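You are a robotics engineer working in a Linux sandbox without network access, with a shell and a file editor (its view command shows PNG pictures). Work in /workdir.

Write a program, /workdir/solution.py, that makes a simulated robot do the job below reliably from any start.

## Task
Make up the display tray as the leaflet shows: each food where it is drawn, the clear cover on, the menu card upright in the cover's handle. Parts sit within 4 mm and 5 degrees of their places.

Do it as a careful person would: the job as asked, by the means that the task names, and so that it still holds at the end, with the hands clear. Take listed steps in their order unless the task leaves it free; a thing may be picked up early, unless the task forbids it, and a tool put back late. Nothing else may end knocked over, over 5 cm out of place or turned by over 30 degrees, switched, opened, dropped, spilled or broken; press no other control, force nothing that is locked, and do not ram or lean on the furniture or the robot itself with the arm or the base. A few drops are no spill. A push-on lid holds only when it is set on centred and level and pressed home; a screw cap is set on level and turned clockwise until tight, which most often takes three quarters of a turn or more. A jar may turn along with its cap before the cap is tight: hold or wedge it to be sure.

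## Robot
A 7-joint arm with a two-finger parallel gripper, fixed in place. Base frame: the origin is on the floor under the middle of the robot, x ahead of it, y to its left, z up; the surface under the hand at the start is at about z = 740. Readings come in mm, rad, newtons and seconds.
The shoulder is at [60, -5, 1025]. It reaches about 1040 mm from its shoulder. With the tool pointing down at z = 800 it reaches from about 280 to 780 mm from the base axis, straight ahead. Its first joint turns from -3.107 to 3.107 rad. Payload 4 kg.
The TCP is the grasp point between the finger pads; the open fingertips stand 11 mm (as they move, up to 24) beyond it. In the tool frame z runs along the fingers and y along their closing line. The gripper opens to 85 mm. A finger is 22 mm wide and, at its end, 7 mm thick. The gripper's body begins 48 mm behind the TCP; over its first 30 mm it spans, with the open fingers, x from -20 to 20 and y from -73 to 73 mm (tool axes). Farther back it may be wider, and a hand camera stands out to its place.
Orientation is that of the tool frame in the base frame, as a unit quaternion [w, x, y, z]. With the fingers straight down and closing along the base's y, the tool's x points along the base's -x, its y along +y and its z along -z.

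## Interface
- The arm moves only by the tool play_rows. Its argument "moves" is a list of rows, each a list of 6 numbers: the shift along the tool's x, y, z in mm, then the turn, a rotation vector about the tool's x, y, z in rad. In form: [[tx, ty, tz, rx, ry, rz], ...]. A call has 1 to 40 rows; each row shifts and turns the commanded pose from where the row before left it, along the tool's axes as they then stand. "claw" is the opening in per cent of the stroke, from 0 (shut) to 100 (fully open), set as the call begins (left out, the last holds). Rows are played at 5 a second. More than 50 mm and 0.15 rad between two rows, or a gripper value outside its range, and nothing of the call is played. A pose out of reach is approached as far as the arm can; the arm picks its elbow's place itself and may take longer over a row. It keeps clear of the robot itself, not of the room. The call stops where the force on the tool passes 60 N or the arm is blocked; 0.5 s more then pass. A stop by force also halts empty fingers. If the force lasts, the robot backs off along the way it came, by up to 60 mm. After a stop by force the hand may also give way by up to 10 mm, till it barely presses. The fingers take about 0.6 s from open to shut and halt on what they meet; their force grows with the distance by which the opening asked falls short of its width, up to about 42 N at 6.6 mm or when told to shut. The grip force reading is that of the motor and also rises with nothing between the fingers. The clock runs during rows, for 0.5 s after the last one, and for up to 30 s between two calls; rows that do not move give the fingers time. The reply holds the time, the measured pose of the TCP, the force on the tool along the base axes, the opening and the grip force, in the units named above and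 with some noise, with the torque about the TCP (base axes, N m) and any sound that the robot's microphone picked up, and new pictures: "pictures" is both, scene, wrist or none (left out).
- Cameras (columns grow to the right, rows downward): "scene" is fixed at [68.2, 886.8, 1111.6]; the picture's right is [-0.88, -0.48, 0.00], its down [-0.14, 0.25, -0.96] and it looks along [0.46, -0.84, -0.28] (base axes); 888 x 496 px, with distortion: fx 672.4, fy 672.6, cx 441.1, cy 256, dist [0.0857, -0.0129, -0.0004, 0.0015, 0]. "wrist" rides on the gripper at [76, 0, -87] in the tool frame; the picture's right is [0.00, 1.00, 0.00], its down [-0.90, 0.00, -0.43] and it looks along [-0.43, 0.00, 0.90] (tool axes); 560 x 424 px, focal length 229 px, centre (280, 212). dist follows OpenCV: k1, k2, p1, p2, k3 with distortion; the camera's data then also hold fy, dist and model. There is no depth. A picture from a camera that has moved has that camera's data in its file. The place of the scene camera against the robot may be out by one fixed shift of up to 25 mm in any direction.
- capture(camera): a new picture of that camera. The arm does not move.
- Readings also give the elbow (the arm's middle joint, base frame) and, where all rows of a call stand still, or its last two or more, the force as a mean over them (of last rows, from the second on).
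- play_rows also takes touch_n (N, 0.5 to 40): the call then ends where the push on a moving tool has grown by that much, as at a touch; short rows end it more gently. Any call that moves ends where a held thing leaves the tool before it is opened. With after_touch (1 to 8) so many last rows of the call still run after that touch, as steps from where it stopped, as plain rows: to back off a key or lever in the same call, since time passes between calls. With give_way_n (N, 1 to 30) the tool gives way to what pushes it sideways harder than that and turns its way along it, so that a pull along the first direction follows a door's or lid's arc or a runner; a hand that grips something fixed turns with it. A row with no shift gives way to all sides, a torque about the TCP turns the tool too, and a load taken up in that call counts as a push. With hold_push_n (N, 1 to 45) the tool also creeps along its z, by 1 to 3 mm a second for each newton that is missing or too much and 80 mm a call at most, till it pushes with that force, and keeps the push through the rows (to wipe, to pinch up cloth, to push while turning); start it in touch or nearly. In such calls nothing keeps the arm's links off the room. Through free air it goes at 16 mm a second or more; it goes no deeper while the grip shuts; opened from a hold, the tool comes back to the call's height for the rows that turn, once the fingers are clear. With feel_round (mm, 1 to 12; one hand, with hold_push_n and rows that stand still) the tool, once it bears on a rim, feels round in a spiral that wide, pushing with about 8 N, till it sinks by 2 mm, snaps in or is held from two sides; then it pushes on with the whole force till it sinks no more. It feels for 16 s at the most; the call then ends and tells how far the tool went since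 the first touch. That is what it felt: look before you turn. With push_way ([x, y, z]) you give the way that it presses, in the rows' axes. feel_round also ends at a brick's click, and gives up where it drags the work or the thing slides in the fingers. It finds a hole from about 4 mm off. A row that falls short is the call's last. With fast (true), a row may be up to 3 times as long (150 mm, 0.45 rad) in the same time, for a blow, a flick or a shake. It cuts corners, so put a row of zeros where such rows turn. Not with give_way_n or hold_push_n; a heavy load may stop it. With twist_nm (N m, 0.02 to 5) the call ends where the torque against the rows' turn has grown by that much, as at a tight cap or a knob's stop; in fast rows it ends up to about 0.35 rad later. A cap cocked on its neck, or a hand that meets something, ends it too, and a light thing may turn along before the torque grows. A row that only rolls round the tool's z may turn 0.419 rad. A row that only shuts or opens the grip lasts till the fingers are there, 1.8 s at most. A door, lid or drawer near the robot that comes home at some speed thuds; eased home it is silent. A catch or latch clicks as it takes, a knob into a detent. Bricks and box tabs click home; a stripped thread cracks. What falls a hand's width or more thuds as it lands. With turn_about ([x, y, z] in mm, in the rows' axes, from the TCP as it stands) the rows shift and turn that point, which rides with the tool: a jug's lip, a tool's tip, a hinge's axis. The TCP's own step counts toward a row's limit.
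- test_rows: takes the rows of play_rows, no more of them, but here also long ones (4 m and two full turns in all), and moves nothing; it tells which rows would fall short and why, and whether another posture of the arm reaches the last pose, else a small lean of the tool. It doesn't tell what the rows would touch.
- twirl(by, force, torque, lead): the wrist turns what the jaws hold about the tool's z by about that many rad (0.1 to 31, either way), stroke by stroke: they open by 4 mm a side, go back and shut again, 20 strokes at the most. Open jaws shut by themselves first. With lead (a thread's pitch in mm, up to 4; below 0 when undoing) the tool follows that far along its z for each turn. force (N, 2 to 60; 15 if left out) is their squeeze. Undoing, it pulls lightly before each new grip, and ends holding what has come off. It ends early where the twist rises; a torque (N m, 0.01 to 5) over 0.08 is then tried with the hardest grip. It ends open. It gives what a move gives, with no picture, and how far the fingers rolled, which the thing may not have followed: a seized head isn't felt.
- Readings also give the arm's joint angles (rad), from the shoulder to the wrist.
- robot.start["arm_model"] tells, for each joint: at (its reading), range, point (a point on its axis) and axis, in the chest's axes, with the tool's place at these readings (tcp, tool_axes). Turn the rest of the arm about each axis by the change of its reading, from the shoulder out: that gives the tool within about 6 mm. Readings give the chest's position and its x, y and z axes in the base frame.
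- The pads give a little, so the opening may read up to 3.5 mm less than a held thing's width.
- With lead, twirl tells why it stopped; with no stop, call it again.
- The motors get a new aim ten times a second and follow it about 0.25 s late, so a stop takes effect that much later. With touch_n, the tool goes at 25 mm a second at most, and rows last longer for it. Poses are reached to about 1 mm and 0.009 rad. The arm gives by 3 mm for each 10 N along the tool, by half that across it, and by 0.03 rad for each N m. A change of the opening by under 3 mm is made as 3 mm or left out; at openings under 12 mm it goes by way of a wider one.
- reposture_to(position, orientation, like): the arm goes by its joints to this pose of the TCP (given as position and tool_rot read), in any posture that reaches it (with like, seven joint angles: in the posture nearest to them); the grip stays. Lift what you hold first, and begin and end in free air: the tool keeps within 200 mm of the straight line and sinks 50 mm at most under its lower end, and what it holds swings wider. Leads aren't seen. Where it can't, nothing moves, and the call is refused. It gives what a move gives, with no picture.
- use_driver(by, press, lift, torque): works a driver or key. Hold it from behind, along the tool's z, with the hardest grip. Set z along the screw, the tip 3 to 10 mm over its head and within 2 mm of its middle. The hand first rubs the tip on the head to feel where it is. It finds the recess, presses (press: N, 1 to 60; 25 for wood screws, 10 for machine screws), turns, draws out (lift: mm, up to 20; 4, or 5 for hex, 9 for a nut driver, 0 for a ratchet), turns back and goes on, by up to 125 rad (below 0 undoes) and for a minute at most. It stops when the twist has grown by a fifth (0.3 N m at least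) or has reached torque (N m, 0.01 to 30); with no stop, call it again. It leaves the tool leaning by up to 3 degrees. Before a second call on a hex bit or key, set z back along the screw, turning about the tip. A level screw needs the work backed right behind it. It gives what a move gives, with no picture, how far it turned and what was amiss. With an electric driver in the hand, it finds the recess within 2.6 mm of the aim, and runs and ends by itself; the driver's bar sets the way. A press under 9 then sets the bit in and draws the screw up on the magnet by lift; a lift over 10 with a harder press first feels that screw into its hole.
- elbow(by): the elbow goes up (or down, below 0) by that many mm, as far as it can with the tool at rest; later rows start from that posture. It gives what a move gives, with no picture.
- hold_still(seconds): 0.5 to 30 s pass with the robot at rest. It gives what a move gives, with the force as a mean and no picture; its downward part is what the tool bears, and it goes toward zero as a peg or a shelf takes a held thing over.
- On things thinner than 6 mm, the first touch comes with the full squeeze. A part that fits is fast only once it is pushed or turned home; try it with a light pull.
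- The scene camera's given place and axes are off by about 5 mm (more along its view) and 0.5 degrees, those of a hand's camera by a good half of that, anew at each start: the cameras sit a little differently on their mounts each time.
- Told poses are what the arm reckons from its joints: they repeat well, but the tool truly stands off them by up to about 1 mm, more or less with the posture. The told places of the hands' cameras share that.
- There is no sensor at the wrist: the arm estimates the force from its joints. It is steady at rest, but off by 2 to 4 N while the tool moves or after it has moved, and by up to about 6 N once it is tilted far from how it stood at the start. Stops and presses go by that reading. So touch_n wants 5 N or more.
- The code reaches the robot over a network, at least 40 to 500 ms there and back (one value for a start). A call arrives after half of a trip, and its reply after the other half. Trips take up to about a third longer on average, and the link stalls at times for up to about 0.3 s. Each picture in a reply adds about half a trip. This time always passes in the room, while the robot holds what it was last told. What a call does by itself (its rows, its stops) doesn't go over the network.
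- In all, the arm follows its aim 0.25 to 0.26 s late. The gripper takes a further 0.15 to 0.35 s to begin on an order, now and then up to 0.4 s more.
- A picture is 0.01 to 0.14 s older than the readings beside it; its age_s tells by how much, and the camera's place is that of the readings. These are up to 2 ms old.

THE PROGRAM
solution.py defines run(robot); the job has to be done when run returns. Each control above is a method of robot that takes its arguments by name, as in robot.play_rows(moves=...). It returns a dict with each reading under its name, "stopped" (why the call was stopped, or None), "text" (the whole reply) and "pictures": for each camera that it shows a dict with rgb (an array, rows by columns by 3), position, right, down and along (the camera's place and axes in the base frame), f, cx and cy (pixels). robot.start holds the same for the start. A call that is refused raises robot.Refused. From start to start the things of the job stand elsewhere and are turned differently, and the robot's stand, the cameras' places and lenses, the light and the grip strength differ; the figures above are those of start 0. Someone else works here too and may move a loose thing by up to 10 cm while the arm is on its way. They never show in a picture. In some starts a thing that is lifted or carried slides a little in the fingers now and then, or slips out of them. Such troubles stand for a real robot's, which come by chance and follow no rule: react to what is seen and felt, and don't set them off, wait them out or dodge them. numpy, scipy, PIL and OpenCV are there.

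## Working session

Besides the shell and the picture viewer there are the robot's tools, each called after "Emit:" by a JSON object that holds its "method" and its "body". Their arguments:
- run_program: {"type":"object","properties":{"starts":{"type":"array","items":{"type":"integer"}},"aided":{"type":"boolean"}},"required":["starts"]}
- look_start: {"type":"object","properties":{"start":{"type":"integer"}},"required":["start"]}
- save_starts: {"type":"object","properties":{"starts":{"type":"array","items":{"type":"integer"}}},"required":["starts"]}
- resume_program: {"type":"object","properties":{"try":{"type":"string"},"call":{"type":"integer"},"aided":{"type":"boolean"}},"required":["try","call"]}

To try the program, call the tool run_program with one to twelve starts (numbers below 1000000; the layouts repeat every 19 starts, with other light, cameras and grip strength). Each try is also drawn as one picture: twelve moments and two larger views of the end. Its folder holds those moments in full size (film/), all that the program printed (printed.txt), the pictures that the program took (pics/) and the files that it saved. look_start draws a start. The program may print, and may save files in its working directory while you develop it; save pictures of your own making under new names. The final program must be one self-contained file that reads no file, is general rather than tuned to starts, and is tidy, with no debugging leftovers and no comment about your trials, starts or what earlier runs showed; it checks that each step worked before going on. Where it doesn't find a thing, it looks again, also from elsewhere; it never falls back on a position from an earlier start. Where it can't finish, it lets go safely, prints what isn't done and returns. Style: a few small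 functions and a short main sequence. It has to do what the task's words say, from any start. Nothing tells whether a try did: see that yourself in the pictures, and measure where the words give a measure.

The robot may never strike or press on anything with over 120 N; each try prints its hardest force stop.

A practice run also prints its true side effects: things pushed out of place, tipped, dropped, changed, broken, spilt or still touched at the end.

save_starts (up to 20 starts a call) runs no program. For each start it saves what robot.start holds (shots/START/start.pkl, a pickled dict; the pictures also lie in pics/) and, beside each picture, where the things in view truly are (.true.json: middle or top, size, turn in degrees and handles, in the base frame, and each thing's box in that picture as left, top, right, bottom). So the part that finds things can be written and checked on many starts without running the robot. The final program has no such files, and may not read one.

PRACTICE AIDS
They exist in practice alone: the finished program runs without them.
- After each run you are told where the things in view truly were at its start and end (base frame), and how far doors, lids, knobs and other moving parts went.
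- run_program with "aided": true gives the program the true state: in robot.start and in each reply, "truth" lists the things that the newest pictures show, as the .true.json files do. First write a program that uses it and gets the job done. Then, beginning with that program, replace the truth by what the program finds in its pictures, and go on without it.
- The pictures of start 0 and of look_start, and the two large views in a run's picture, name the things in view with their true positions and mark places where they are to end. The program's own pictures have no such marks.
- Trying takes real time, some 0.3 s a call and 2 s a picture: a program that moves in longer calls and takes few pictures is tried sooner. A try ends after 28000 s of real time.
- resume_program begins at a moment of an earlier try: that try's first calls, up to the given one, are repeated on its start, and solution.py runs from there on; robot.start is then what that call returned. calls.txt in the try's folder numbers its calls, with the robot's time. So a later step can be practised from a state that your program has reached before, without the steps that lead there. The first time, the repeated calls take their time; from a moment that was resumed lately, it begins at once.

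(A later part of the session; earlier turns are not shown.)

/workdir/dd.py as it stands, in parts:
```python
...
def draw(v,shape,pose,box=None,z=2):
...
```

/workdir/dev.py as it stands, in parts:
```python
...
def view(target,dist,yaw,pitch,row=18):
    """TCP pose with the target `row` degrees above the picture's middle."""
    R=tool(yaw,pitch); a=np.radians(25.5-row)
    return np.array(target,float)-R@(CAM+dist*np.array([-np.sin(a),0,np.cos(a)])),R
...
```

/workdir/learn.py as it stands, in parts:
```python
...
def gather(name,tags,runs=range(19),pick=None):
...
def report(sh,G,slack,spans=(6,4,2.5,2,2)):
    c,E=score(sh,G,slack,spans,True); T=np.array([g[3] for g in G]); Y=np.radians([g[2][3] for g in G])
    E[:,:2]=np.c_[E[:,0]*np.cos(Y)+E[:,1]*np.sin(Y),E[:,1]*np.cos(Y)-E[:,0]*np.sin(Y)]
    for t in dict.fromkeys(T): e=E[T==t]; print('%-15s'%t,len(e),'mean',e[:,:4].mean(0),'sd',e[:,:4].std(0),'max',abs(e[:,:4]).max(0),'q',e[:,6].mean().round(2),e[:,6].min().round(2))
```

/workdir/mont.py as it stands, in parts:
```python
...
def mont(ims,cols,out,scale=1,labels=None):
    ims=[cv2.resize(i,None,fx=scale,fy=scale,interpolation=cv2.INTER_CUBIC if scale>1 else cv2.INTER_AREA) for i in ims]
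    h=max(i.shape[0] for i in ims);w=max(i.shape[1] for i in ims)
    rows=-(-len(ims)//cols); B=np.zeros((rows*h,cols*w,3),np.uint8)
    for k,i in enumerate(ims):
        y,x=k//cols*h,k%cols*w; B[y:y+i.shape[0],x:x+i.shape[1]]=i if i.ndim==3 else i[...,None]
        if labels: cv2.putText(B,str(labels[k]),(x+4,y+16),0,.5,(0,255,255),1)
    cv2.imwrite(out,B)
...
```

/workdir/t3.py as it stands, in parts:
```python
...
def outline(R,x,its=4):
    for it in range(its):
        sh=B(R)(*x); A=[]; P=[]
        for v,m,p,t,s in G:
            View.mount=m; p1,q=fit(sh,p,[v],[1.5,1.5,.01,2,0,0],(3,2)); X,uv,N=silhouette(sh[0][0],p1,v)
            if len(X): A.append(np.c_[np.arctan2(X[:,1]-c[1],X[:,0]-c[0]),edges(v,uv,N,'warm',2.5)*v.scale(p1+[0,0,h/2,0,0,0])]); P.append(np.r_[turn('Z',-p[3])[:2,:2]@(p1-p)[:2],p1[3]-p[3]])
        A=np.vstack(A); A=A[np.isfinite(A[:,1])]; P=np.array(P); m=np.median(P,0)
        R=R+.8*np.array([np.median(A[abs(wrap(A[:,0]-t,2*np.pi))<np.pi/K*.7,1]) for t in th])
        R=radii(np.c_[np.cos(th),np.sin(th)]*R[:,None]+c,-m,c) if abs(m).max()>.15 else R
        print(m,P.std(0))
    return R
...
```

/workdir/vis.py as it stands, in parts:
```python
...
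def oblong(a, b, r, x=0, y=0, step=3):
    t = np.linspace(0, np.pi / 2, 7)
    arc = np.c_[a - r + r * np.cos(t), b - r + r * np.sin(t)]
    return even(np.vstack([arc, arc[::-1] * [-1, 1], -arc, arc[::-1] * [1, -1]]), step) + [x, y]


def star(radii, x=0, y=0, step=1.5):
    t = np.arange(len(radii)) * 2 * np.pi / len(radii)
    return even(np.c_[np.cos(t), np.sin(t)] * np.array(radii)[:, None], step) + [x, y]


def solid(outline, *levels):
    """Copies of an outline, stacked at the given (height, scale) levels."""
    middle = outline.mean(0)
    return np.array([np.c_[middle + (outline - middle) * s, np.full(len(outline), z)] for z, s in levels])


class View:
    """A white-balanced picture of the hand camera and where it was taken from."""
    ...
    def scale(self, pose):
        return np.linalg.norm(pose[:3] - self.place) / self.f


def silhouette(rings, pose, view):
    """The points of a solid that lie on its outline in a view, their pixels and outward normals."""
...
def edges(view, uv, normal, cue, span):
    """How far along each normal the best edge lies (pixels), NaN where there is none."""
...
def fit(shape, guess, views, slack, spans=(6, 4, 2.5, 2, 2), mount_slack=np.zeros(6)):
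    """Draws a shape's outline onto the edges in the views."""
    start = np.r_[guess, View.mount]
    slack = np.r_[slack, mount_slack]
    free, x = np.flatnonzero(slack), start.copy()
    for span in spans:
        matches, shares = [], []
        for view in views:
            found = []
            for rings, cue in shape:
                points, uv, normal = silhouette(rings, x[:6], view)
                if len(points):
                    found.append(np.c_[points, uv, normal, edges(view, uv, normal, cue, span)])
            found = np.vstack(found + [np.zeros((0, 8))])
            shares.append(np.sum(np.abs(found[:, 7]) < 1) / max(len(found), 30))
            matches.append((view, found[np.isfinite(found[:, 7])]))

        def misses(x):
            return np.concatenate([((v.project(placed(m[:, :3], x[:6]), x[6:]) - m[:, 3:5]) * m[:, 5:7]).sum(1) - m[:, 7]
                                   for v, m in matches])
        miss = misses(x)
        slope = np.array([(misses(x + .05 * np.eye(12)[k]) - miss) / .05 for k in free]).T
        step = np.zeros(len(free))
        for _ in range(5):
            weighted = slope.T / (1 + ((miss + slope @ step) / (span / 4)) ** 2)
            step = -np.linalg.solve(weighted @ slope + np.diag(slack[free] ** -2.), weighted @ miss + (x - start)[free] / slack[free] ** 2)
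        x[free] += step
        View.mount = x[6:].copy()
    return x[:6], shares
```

View /workdir/v/a.png

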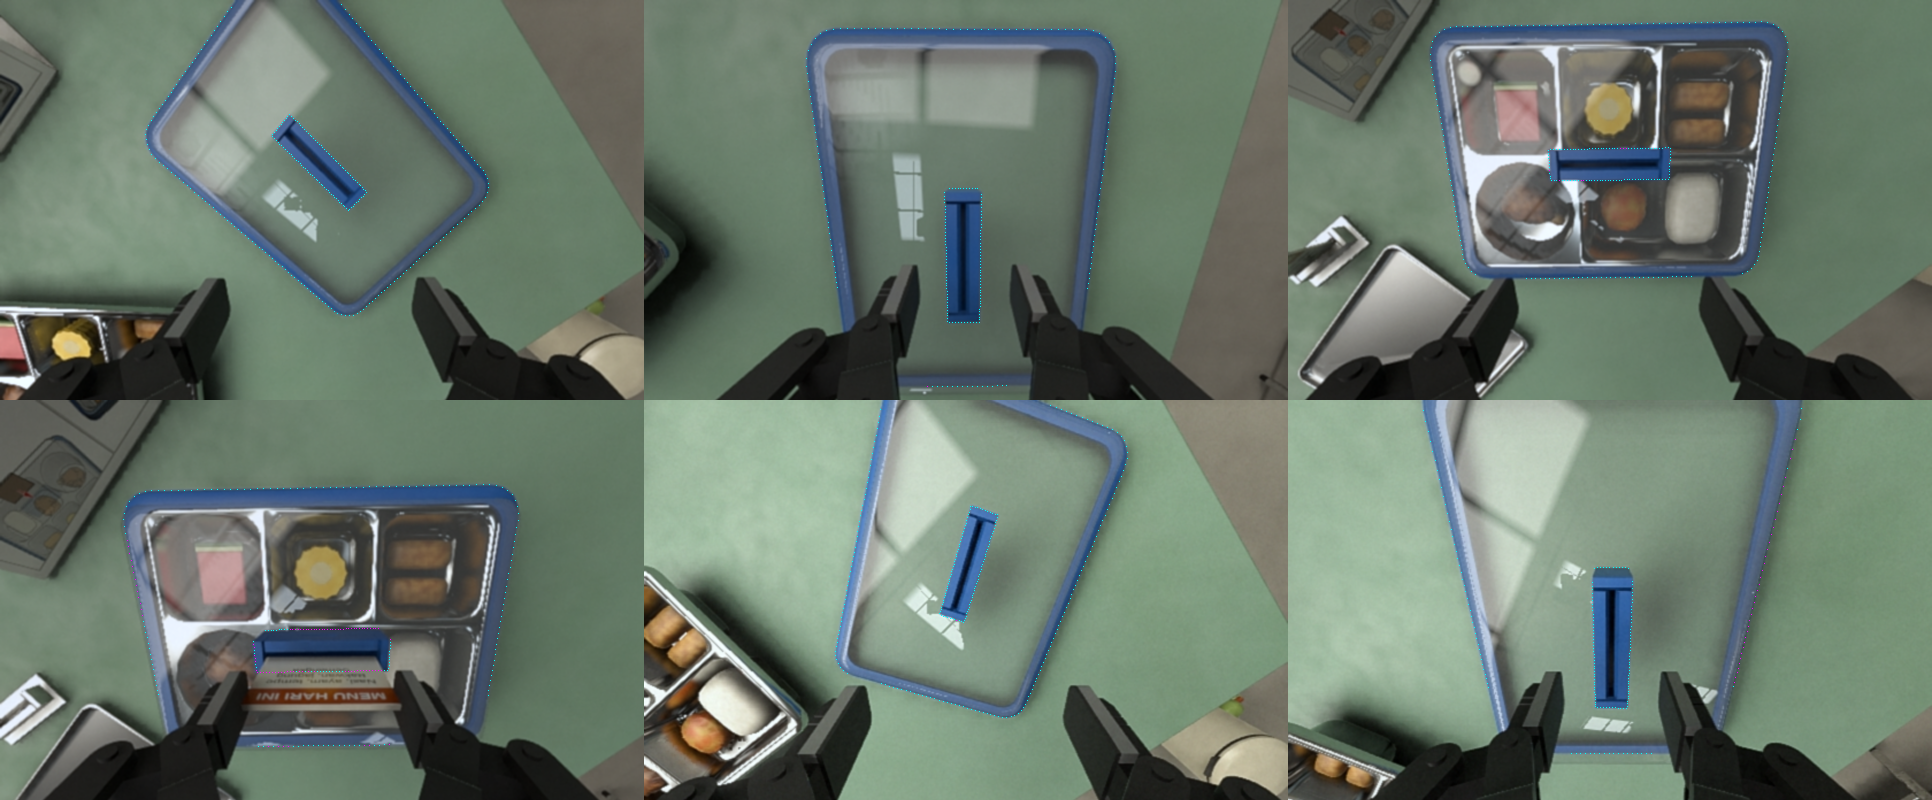

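```bash
cd /workdir; sed -i 's/R=R+.8\*np.array(\[np.median(A\[abs(wrap(A\[:,0\]-t,2\*np.pi))<np.pi\/K\*.7,1\]) for t in th\])/R=R+.8*np.array([np.median(np.r_[0,A[abs(wrap(A[:,0]-t,2*np.pi))<np.pi\/K*.8,1]]) for t in th])/' t3.py
python - <<'E'
s=open('/workdir/vis.py').read()
s=s.replace("np.abs(found[:, 7]) < 1)","np.abs(found[:, 7]) < .6 + .5 / view.scale(x))")
open('/workdir/vis.py','w').write(s)
E
python t3.py fritter > t2.out & cat > t4.py <<'E'
from learn import *
G=gather('corn',['corn:'+t for t in('top','hover','lift','over','placed')],range(1,19,2))
for nm,sh in (('top bright',[(solid(star([21.7,23.2]*14),(34,1)),'bright')]),('top any',[(solid(star([21.7,23.2]*14),(34,1)),'any')]),('top warm',[(solid(star([21.7,23.2]*14),(34,1)),'warm')])):
    print(nm); report(sh,G,[5,5,1,5,0,0])
E
python t4.py; wait; cat t2.out; python -c "
import cv2,numpy as np; cv2.imwrite('v/a.png',np.vstack([cv2.imread('v/fritter.png'),cv2.imread('v/chicken.png')]))"
```

```text
top bright
corn:top        9 mean [-0.23  0.65 -3.18  0.1 ] sd [0.68 0.81 2.44 0.84] max [1.52 1.98 6.02 2.14] q 0.68 0.38
corn:hover      9 mean [-1.18  1.77  0.71  0.17] sd [1.25 0.55 0.2  0.3 ] max [2.66 2.6  1.12 0.62] q 0.75 0.61
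corn:lift       9 mean [-0.76  1.89  0.09  0.45] sd [0.94 1.06 0.23 0.92] max [2.14 3.17 0.66 2.4 ] q 0.3 0.16
corn:over       9 mean [-0.11  0.14 -0.77  0.15] sd [1.26 1.49 1.41 0.88] max [3.48 2.86 3.68 1.57] q 0.43 0.0
corn:placed     9 mean [-0.27  0.19 -2.19 -0.02] sd [0.49 0.6  0.88 0.46] max [1.1  1.55 2.93 0.88] q 0.77 0.0
top any
corn:top        9 mean [-0.56  0.21 -0.42  0.03] sd [0.71 0.6  0.53 0.36] max [1.68 1.2  1.73 0.76] q 0.81 0.73
corn:hover      9 mean [-1.19  1.76  0.72  0.24] sd [1.23 0.58 0.23 0.34] max [2.62 2.61 1.19 0.57] q 0.76 0.67
corn:lift       9 mean [ 1.38 -1.26 -3.27  0.29] sd [0.77 1.9  1.41 0.65] max [3.04 3.43 4.19 1.8 ] q 0.89 0.55
corn:over       9 mean [ 0.99 -1.46 -2.85 -0.  ] sd [0.59 0.89 1.13 0.37] max [2.02 2.68 4.23 0.59] q 0.79 0.0
corn:placed     9 mean [-0.21  0.19 -1.94  0.07] sd [0.48 0.6  0.81 0.4 ] max [0.94 1.52 2.82 0.88] q 0.77 0.0
top warm
corn:top        9 mean [-0.56  0.21 -0.42  0.03] sd [0.71 0.6  0.53 0.36] max [1.68 1.2  1.73 0.76] q 0.81 0.73
corn:hover      9 mean [-0.94  1.32  0.19  0.18] sd [1.09 0.39 0.15 0.41] max [2.35 2.   0.48 0.67] q 0.61 0.52
corn:lift       9 mean [-0.56  1.19 -0.29 -0.08] sd [0.69 0.7  0.26 0.38] max [1.41 2.55 0.61 0.86] q 0.53 0.49
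corn:over       9 mean [-1.02  0.94 -0.19  0.13] sd [0.81 0.48 0.38 0.87] max [2.42 1.54 0.9  1.79] q 0.32 0.0
corn:placed     9 mean [-0.35  0.09 -0.46  0.19] sd [0.65 0.57 0.94 0.25] max [1.45 1.42 1.98 0.55] q 0.73 0.0
[0.47 0.09 0.28] [0.81 0.77 0.42]
[-0.    0.03 -0.02] [0.87 0.79 0.41]
[-0.03  0.03  0.03] [0.87 0.79 0.39]
[-0.04  0.   -0.01] [0.87 0.79 0.39]
[11.0, 0.68, 0.93, 4.0, 0.52, 0.9, 18.0] 0.58
[11.0, 0.68, 0.93, 4.0, 0.52, 0.9, 17.5] 0.577
[-0.05  0.01  0.04] [0.86 0.78 0.37]
[-0.04 -0.    0.02] [0.86 0.78 0.38]
[-0.04 -0.01  0.07] [0.87 0.78 0.38]
[-0.03 -0.    0.1 ] [0.86 0.79 0.38]
[11.5, 0.68, 0.94, 4.0, 0.52, 0.9, 17.5] 0.581
[11.0, 0.66, 0.94, 4.25, 0.5, 0.9, 17.5] 0.578
[24.9, 26.8, 27.1, 27.3, 26.8, 26.9, 26.3, 25.5, 20.4, 25.3, 24.3, 26.2, 26.4, 27.8, 28.4, 27.9, 27.8, 28.9, 28.5, 27.9, 27.8, 26.6, 27.2, 25.6, 26.5, 26.8, 25.9, 25.6, 25.8, 25.4, 24.6, 25.1, 25.6, 24.5, 25.4, 25.9, 27.7, 27.2, 27.1, 25.5]
fritter:top     19 mean [ 0.09  0.13 -0.08  0.34] sd [1.   0.76 0.36 0.5 ] max [2.8  1.45 0.97 1.15] q 0.9 0.78
fritter:hover   19 mean [0.37 0.26 0.33 0.12] sd [0.8  0.76 0.51 0.67] max [2.15 1.91 1.44 1.69] q 0.81 0.74
fritter:down    19 mean [-0.21  0.29  0.68 -0.47] sd [0.94 0.75 0.37 0.94] max [1.88 2.31 1.26 2.12] q 0.74 0.6
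fritter:lift    18 mean [ 0.27  0.32 -0.42  0.89] sd [0.92 1.14 0.54 2.07] max [2.59 2.25 1.32 4.49] q 0.57 0.44
fritter:placed  19 mean [ 0.09  0.08  0.15 -0.09] sd [0.71 0.84 0.55 0.51] max [1.6  1.79 1.31 1.17] q 0.77 0.0
fritter:over    17 mean [ 0.63  0.93 -0.13  2.37] sd [0.87 1.15 0.55 2.83] max [2.55 3.83 0.93 8.01] q 0.59 0.0
```

View /workdir/v/a.png

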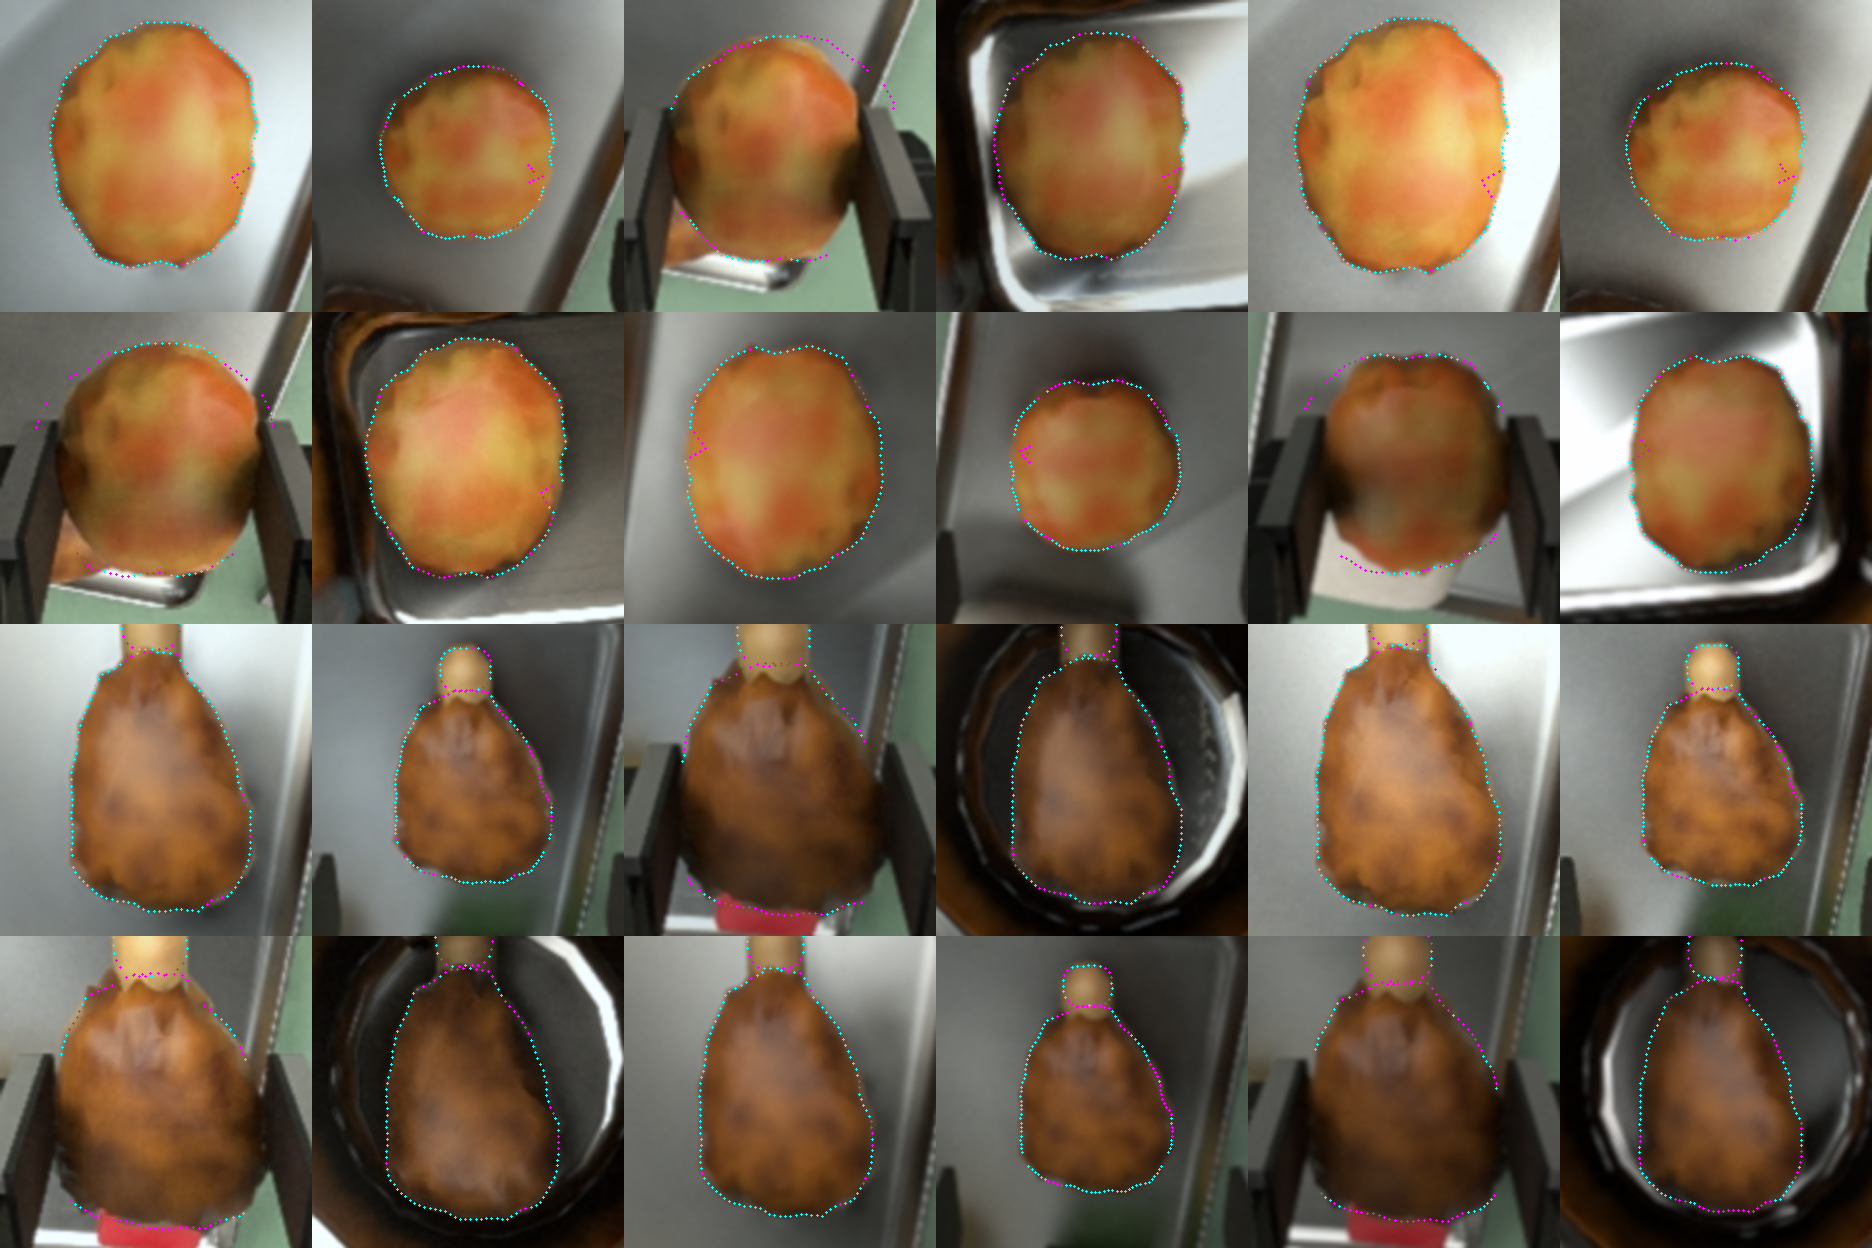

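```bash
cd /workdir; cat > shp.py <<'E'
from vis import *
TRAY=[(solid(oblong(147.8,107.8,18),(45,1)),'steel')]
def box(u0,u1,v0,v1): return oblong((u1-u0)/2,(v1-v0)/2,20,(u0+u1)/2,(v0+v1)/2,5)
WELLS=[(solid(o,(45,1)),'dark') for o in (box(-136.6,29,-4.2,96.6),box(-136.6,-48.1,-96.6,-12.3),box(-41.4,41.4,-96.6,-12.3),box(48.1,136.6,-96.6,-12.3),oblong(50.4,50.4,50.4,86.2,46,5))]
SH=dict(tray=TRAY,
 cover=[(solid(oblong(153.6,113.6,25,step=5),(1.5,1),(12,1)),'blue'),(solid(oblong(44,11,.5,step=2),(42,1),(72,1)),'blue')],
 rice=[(solid(oblong(39.2,27.4,19,step=2),(0,.76),(6,.87),(19,1),(32,.87),(38,.76)),'any')],
 tempeh=[(solid(oblong(29.4,13.1,7.7,step=2),(0,.72),(3.3,.89),(9.5,1),(15.7,.89),(19,.72)),'warm')],
 melon=[(solid(oblong(20.5,26.6,1,step=2),(.5,1),(25.5,1)),'any')],
 corn=[(solid(star([21.7,23.2]*14),(3.7,1),(34,1)),'warm')],
 fritter=[(solid(star([24.9,26.8,27.1,27.3,26.8,26.9,26.3,25.5,25.2,25.3,24.3,26.2,26.4,27.8,28.4,27.9,27.8,28.9,28.5,27.9,27.8,26.6,27.2,25.6,26.5,26.8,25.9,25.6,25.8,25.4,24.6,25.1,25.6,24.5,25.4,25.9,27.7,27.2,27.1,25.5]),(0,.66),(4.2,.94),(11,1),(17.5,.9),(22,.5)),'warm')],
 chicken=[(solid(star([30.7,30.9,29.7,29.8,27.0,25.7,24.3,22.8,22.9,22.5,22.3,23.1,24.0,26.4,28.7,28.8,29.0,28.0,27.0,28.4,28.5,28.2,30.1,29.0,30.5,29.1,27.9,25.9,24.0,22.9,20.4,19.5,20.0,20.4,20.4,21.5,22.9,24.1,25.7,30.4],-6),(0,.72),(6.2,.82),(15.5,1),(24,.89),(30,.5)),'warm'),(solid(oblong(5.5,6.5,4,30.6,1.3,1.5),(11,.7),(16,1),(21,.7)),'any')])
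E
cat > t.py <<'E'
from learn import *
from shp import *
for n,ax in (('fritter',1),('chicken',1),('rice',1),('tempeh',1),('melon',0)):
  for t in ('top','placed'):
    W=[]
    for v,m,p,_,s in gather(n,[n+':'+t],(3,4,5,7,8,9,10,12,13,16,18)):
        View.mount=m; p,q=fit(SH[n],p,[v],[5,5,.01,5,0,0]); X,uv,N=silhouette(SH[n][0][0],p,v); e=edges(v,uv,N,SH[n][0][1],5)*v.scale(p)
        side=abs(X[:,1-ax]+(7 if n=='chicken' else 0))<9; end=abs(X[:,ax])<8
        W.append([np.nanmedian(e[side&(X[:,ax]>0)])+np.nanmedian(e[side&(X[:,ax]<0)]),np.nanmedian(e[end&(X[:,1-ax]>0)])+np.nanmedian(e[end&(X[:,1-ax]<0)])])
    print(n,t,'width change',np.array(W)[:,0].round(1),'length',np.nanmean(W,0)[1].round(1))
ims=[]
for g in gather('corn',['corn:'+t for t in('top','hover','down','lift','over','placed')],(3,12)):
    View.mount=g[1]; p,q=fit(SH['corn'],g[2],[g[0]],[5,5,1,3,0,0]); ims.append(draw(g[0],SH['corn'],p,(125,135),2.5))
mont(ims,6,'v/a.png')
E
python t.py 2>&1 | grep -v -i warn
```

```text
  W.append([np.nanmedian(e[side&(X[:,ax]>0)])+np.nanmedian(e[side&(X[:,ax]<0)]),np.nanmedian(e[end&(X[:,1-ax]>0)])+np.nanmedian(e[end&(X[:,1-ax]<0)])])
fritter top width change [-0.2  0.6 -0.2 -0.2  0.2 -0.2 -0.2  0.2 -0.2 -0.4  0.2] length 0.2
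fritter placed width change [ 2.   0.7 -0.3  0.5  0.8  0.   0.4  2.1  1.  -0.6  1.7] length -0.2
chicken top width change [-0.3 -0.2 -0.1  0.   0.  -0.4  0.  -0.4 -0.3 -0.2 -0.2] length -0.1
chicken placed width change [ 0.2  0.6  0.5  0.1  0.3 -0.4  0.1  0.1  1.2 -0.2  0.2] length -0.2
rice top width change [-0.4  0.8 -0.8 -0.6 -0.4 -0.4  0.   0.4  0.4 -0.2  0.2] length -0.2
rice placed width change [ 1.  -1.2  0.8  0.6  3.3 -0.8  0.7  0.6  1.   0.8  0.4] length 0.0
tempeh top width change [-0.2  0.2 -0.2 -0.2 -0.2 -0.2  0.   0.2 -0.4 -0.2 -0.2] length -1.5
tempeh placed width change [-0.2  0.4 -0.2 -1.8  0.4 -0.6  0.  -0.2  0.  -0.2  0. ] length 1.0
melon top width change [ 0.   0.  -0.9  0.   0.  -0.2  0.   0.2 -1.5 -0.2 -0.6] length -0.1
melon placed width change [-0.8  0.  -2.4  3.2 -0.2 -0.2  0.6 -0.8 -2.9  0.8  3.6] length -0.0
```

View /workdir/v/a.png

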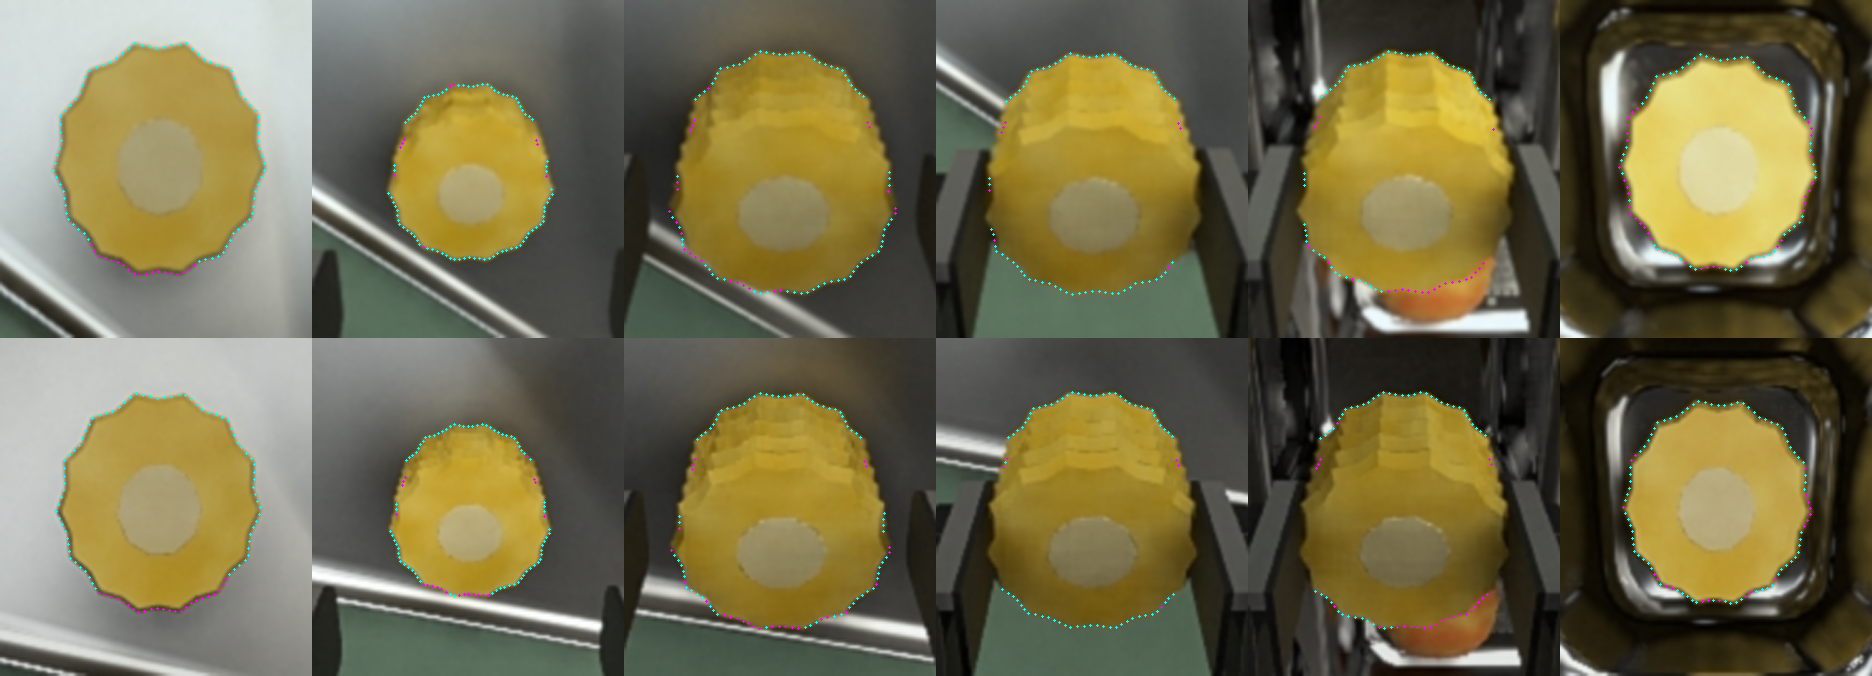

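```bash
cd /workdir && ls && cat vis.py && cat shp.py
```

```text
Q.pkl
__pycache__
aided.py
ba.py
cal0.npy
chicken.pkl
dd.py
dev.py
ds
eng.py
ev.py
ev2.py
fit2.py
fitshape.py
fritter.pkl
leafmatch.py
leafout.npz
learn.py
lm2.py
mk.py
mont.py
off.py
pics
plan.py
runs
shapes.pkl
shots
shp.py
solution.py
sr.py
start0
t.py
t0.py
t2.out
t2.py
t3.py
t4.py
tri.py
v
vis.py
wid.py
import cv2
import numpy as np
from scipy.spatial.transform import Rotation


def wrap(angle, period=360):
    return (angle + period / 2) % period - period / 2


def turn(axes, *angles):
    return Rotation.from_euler(axes, angles if len(angles) > 1 else angles[0], degrees=True).as_matrix()


def placed(points, pose):
    """Points of a thing's own frame in the base frame. A pose is x, y, z, yaw, roll, pitch."""
    return points @ turn('ZXY', *pose[3:]).T + pose[:3]


def even(corners, step):
    """A closed polygon as evenly spaced points."""
    loop = np.vstack([corners, corners[:1]])
    way = np.r_[0, np.cumsum(np.linalg.norm(np.diff(loop, axis=0), axis=1))]
    at = np.linspace(0, way[-1], int(way[-1] / step), endpoint=False)
    return np.c_[np.interp(at, way, loop[:, 0]), np.interp(at, way, loop[:, 1])]


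def oblong(a, b, r, x=0, y=0, step=3):
    t = np.linspace(0, np.pi / 2, 7)
    arc = np.c_[a - r + r * np.cos(t), b - r + r * np.sin(t)]
    return even(np.vstack([arc, arc[::-1] * [-1, 1], -arc, arc[::-1] * [1, -1]]), step) + [x, y]


def star(radii, x=0, y=0, step=1.5):
    t = np.arange(len(radii)) * 2 * np.pi / len(radii)
    return even(np.c_[np.cos(t), np.sin(t)] * np.array(radii)[:, None], step) + [x, y]


def solid(outline, *levels):
    """Copies of an outline, stacked at the given (height, scale) levels."""
    middle = outline.mean(0)
    return np.array([np.c_[middle + (outline - middle) * s, np.full(len(outline), z)] for z, s in levels])


class View:
    """A white-balanced picture of the hand camera and where it was taken from."""
    mount = np.zeros(6)
    balance = np.ones(3)

    def __init__(self, picture, gap):
        self.rgb = cv2.GaussianBlur((picture['rgb'] * View.balance).astype(np.float32), (0, 0), .6)
        u, _, vt = np.linalg.svd(np.array([picture[k] for k in ('right', 'down', 'along')]).T)
        self.axes, self.place, self.f = u @ vt, np.array(picture['position']), picture['f']
        self.centre = np.array([picture['cx'], picture['cy']]) - .5
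        self.gap = gap

    def project(self, points, mount=None):
        mount = View.mount if mount is None else mount
        seen = ((points - self.place) @ self.axes - mount[:3]) @ turn('XYZ', *mount[3:])
        return seen[..., :2] / np.maximum(seen[..., 2:], 1) * self.f + self.centre

    def sample(self, uv):
        return cv2.remap(self.rgb, uv.astype(np.float32), None, cv2.INTER_CUBIC, borderMode=cv2.BORDER_REPLICATE)

    def shows(self, uv):
        """Which pixels lie in the picture and clear of the fingers."""
        side, row = np.abs(uv[..., 0] - self.centre[0]), uv[..., 1]
        beside = side - .95 * self.gap
        return (side < 275) & (row > 3) & (row < np.where(beside < -7, 340, 238 + np.maximum(0, beside - 30) * .4))

    def scale(self, pose):
        return np.linalg.norm(pose[:3] - self.place) / self.f


def silhouette(rings, pose, view):
    """The points of a solid that lie on its outline in a view, their pixels and outward normals."""
    uv = view.project(placed(rings, pose))
    along = (np.roll(uv, -1, 1) - np.roll(uv, 1, 1)).mean(0)
    normal = along[:, ::-1] * [1, -1] / (np.linalg.norm(along, axis=1, keepdims=True) + 1e-9)
    normal *= np.sign(((uv - uv.mean(1, keepdims=True)) * normal).sum())
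    pick = (uv * normal).sum(2).argmax(0), np.arange(len(normal))
    keep = view.shows(uv[pick])
    return rings[pick][keep], uv[pick][keep], normal[keep]


CUES = dict(any=None, warm=((1, 0, -1), .16), steel=((.5, -1, .5), .03), blue=((-1, 0, 1), .12), bright=((1, 1, 1), 0))


def edges(view, uv, normal, cue, span):
    """How far along each normal the best edge lies (pixels), NaN where there is none."""
    steps = np.arange(-span - 2.5, span + 2.6, .25)
    line = view.sample(uv[:, None] + normal[:, None] * steps[:, None])
    drop = line[:, 6:-14] - line[:, 14:-6]
    strength = np.linalg.norm(drop, axis=2)
    if cue == 'steel':
        strength = 4 * drop @ CUES[cue][0]
    elif cue == 'bright':
        strength = drop.sum(2) / 1.7
    elif cue == 'dark':
        strength = -drop.sum(2) / 1.7
    elif cue != 'any':
        tint, full = CUES[cue]
        share = line @ tint / (line.sum(2) + 30)
        strength *= np.clip((share[:, :-20] - share[:, 20:]) / full, 0, 1)
    best = strength.argmax(1)
    good = (strength.max(1) > 10) & (best > 0) & (best < strength.shape[1] - 1)
    return np.where(good, steps[10:-10][best], np.nan)


def fit(shape, guess, views, slack, spans=(6, 4, 2.5, 2, 2), mount_slack=np.zeros(6)):
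    """Draws a shape's outline onto the edges in the views."""
    start = np.r_[guess, View.mount]
    slack = np.r_[slack, mount_slack]
    free, x = np.flatnonzero(slack), start.copy()
    for span in spans:
        matches, shares = [], []
        for view in views:
            found = []
            for rings, cue in shape:
                points, uv, normal = silhouette(rings, x[:6], view)
                if len(points):
                    found.append(np.c_[points, uv, normal, edges(view, uv, normal, cue, span)])
            found = np.vstack(found + [np.zeros((0, 8))])
            shares.append(np.sum(np.abs(found[:, 7]) < .6 + .5 / view.scale(x)) / max(len(found), 30))
            matches.append((view, found[np.isfinite(found[:, 7])]))

        def misses(x):
            return np.concatenate([((v.project(placed(m[:, :3], x[:6]), x[6:]) - m[:, 3:5]) * m[:, 5:7]).sum(1) - m[:, 7]
                                   for v, m in matches])
        miss = misses(x)
        slope = np.array([(misses(x + .05 * np.eye(12)[k]) - miss) / .05 for k in free]).T
        step = np.zeros(len(free))
        for _ in range(5):
            weighted = slope.T / (1 + ((miss + slope @ step) / (span / 4)) ** 2)
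            step = -np.linalg.solve(weighted @ slope + np.diag(slack[free] ** -2.), weighted @ miss + (x - start)[free] / slack[free] ** 2)
        x[free] += step
        View.mount = x[6:].copy()
    return x[:6], shares
from vis import *
TRAY=[(solid(oblong(147.8,107.8,18),(45,1)),'steel')]
def box(u0,u1,v0,v1): return oblong((u1-u0)/2,(v1-v0)/2,20,(u0+u1)/2,(v0+v1)/2,5)
WELLS=[(solid(o,(45,1)),'dark') for o in (box(-136.6,29,-4.2,96.6),box(-136.6,-48.1,-96.6,-12.3),box(-41.4,41.4,-96.6,-12.3),box(48.1,136.6,-96.6,-12.3),oblong(50.4,50.4,50.4,86.2,46,5))]
SH=dict(tray=TRAY,
 cover=[(solid(oblong(153.6,113.6,25,step=5),(1.5,1),(12,1)),'blue'),(solid(oblong(44,11,.5,step=2),(42,1),(72,1)),'blue')],
 rice=[(solid(oblong(39.2,27.4,19,step=2),(0,.76),(6,.87),(19,1),(32,.87),(38,.76)),'any')],
 tempeh=[(solid(oblong(29.4,13.1,7.7,step=2),(0,.72),(3.3,.89),(9.5,1),(15.7,.89),(19,.72)),'warm')],
 melon=[(solid(oblong(20.5,26.6,1,step=2),(.5,1),(25.5,1)),'any')],
 corn=[(solid(star([21.7,23.2]*14),(3.7,1),(34,1)),'warm')],
 fritter=[(solid(star([24.9,26.8,27.1,27.3,26.8,26.9,26.3,25.5,25.2,25.3,24.3,26.2,26.4,27.8,28.4,27.9,27.8,28.9,28.5,27.9,27.8,26.6,27.2,25.6,26.5,26.8,25.9,25.6,25.8,25.4,24.6,25.1,25.6,24.5,25.4,25.9,27.7,27.2,27.1,25.5]),(0,.66),(4.2,.94),(11,1),(17.5,.9),(22,.5)),'warm')],
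 chicken=[(solid(star([30.7,30.9,29.7,29.8,27.0,25.7,24.3,22.8,22.9,22.5,22.3,23.1,24.0,26.4,28.7,28.8,29.0,28.0,27.0,28.4,28.5,28.2,30.1,29.0,30.5,29.1,27.9,25.9,24.0,22.9,20.4,19.5,20.0,20.4,20.4,21.5,22.9,24.1,25.7,30.4],-6),(0,.72),(6.2,.82),(15.5,1),(24,.89),(30,.5)),'warm'),(solid(oblong(5.5,6.5,4,30.6,1.3,1.5),(11,.7),(16,1),(21,.7)),'any')])
```

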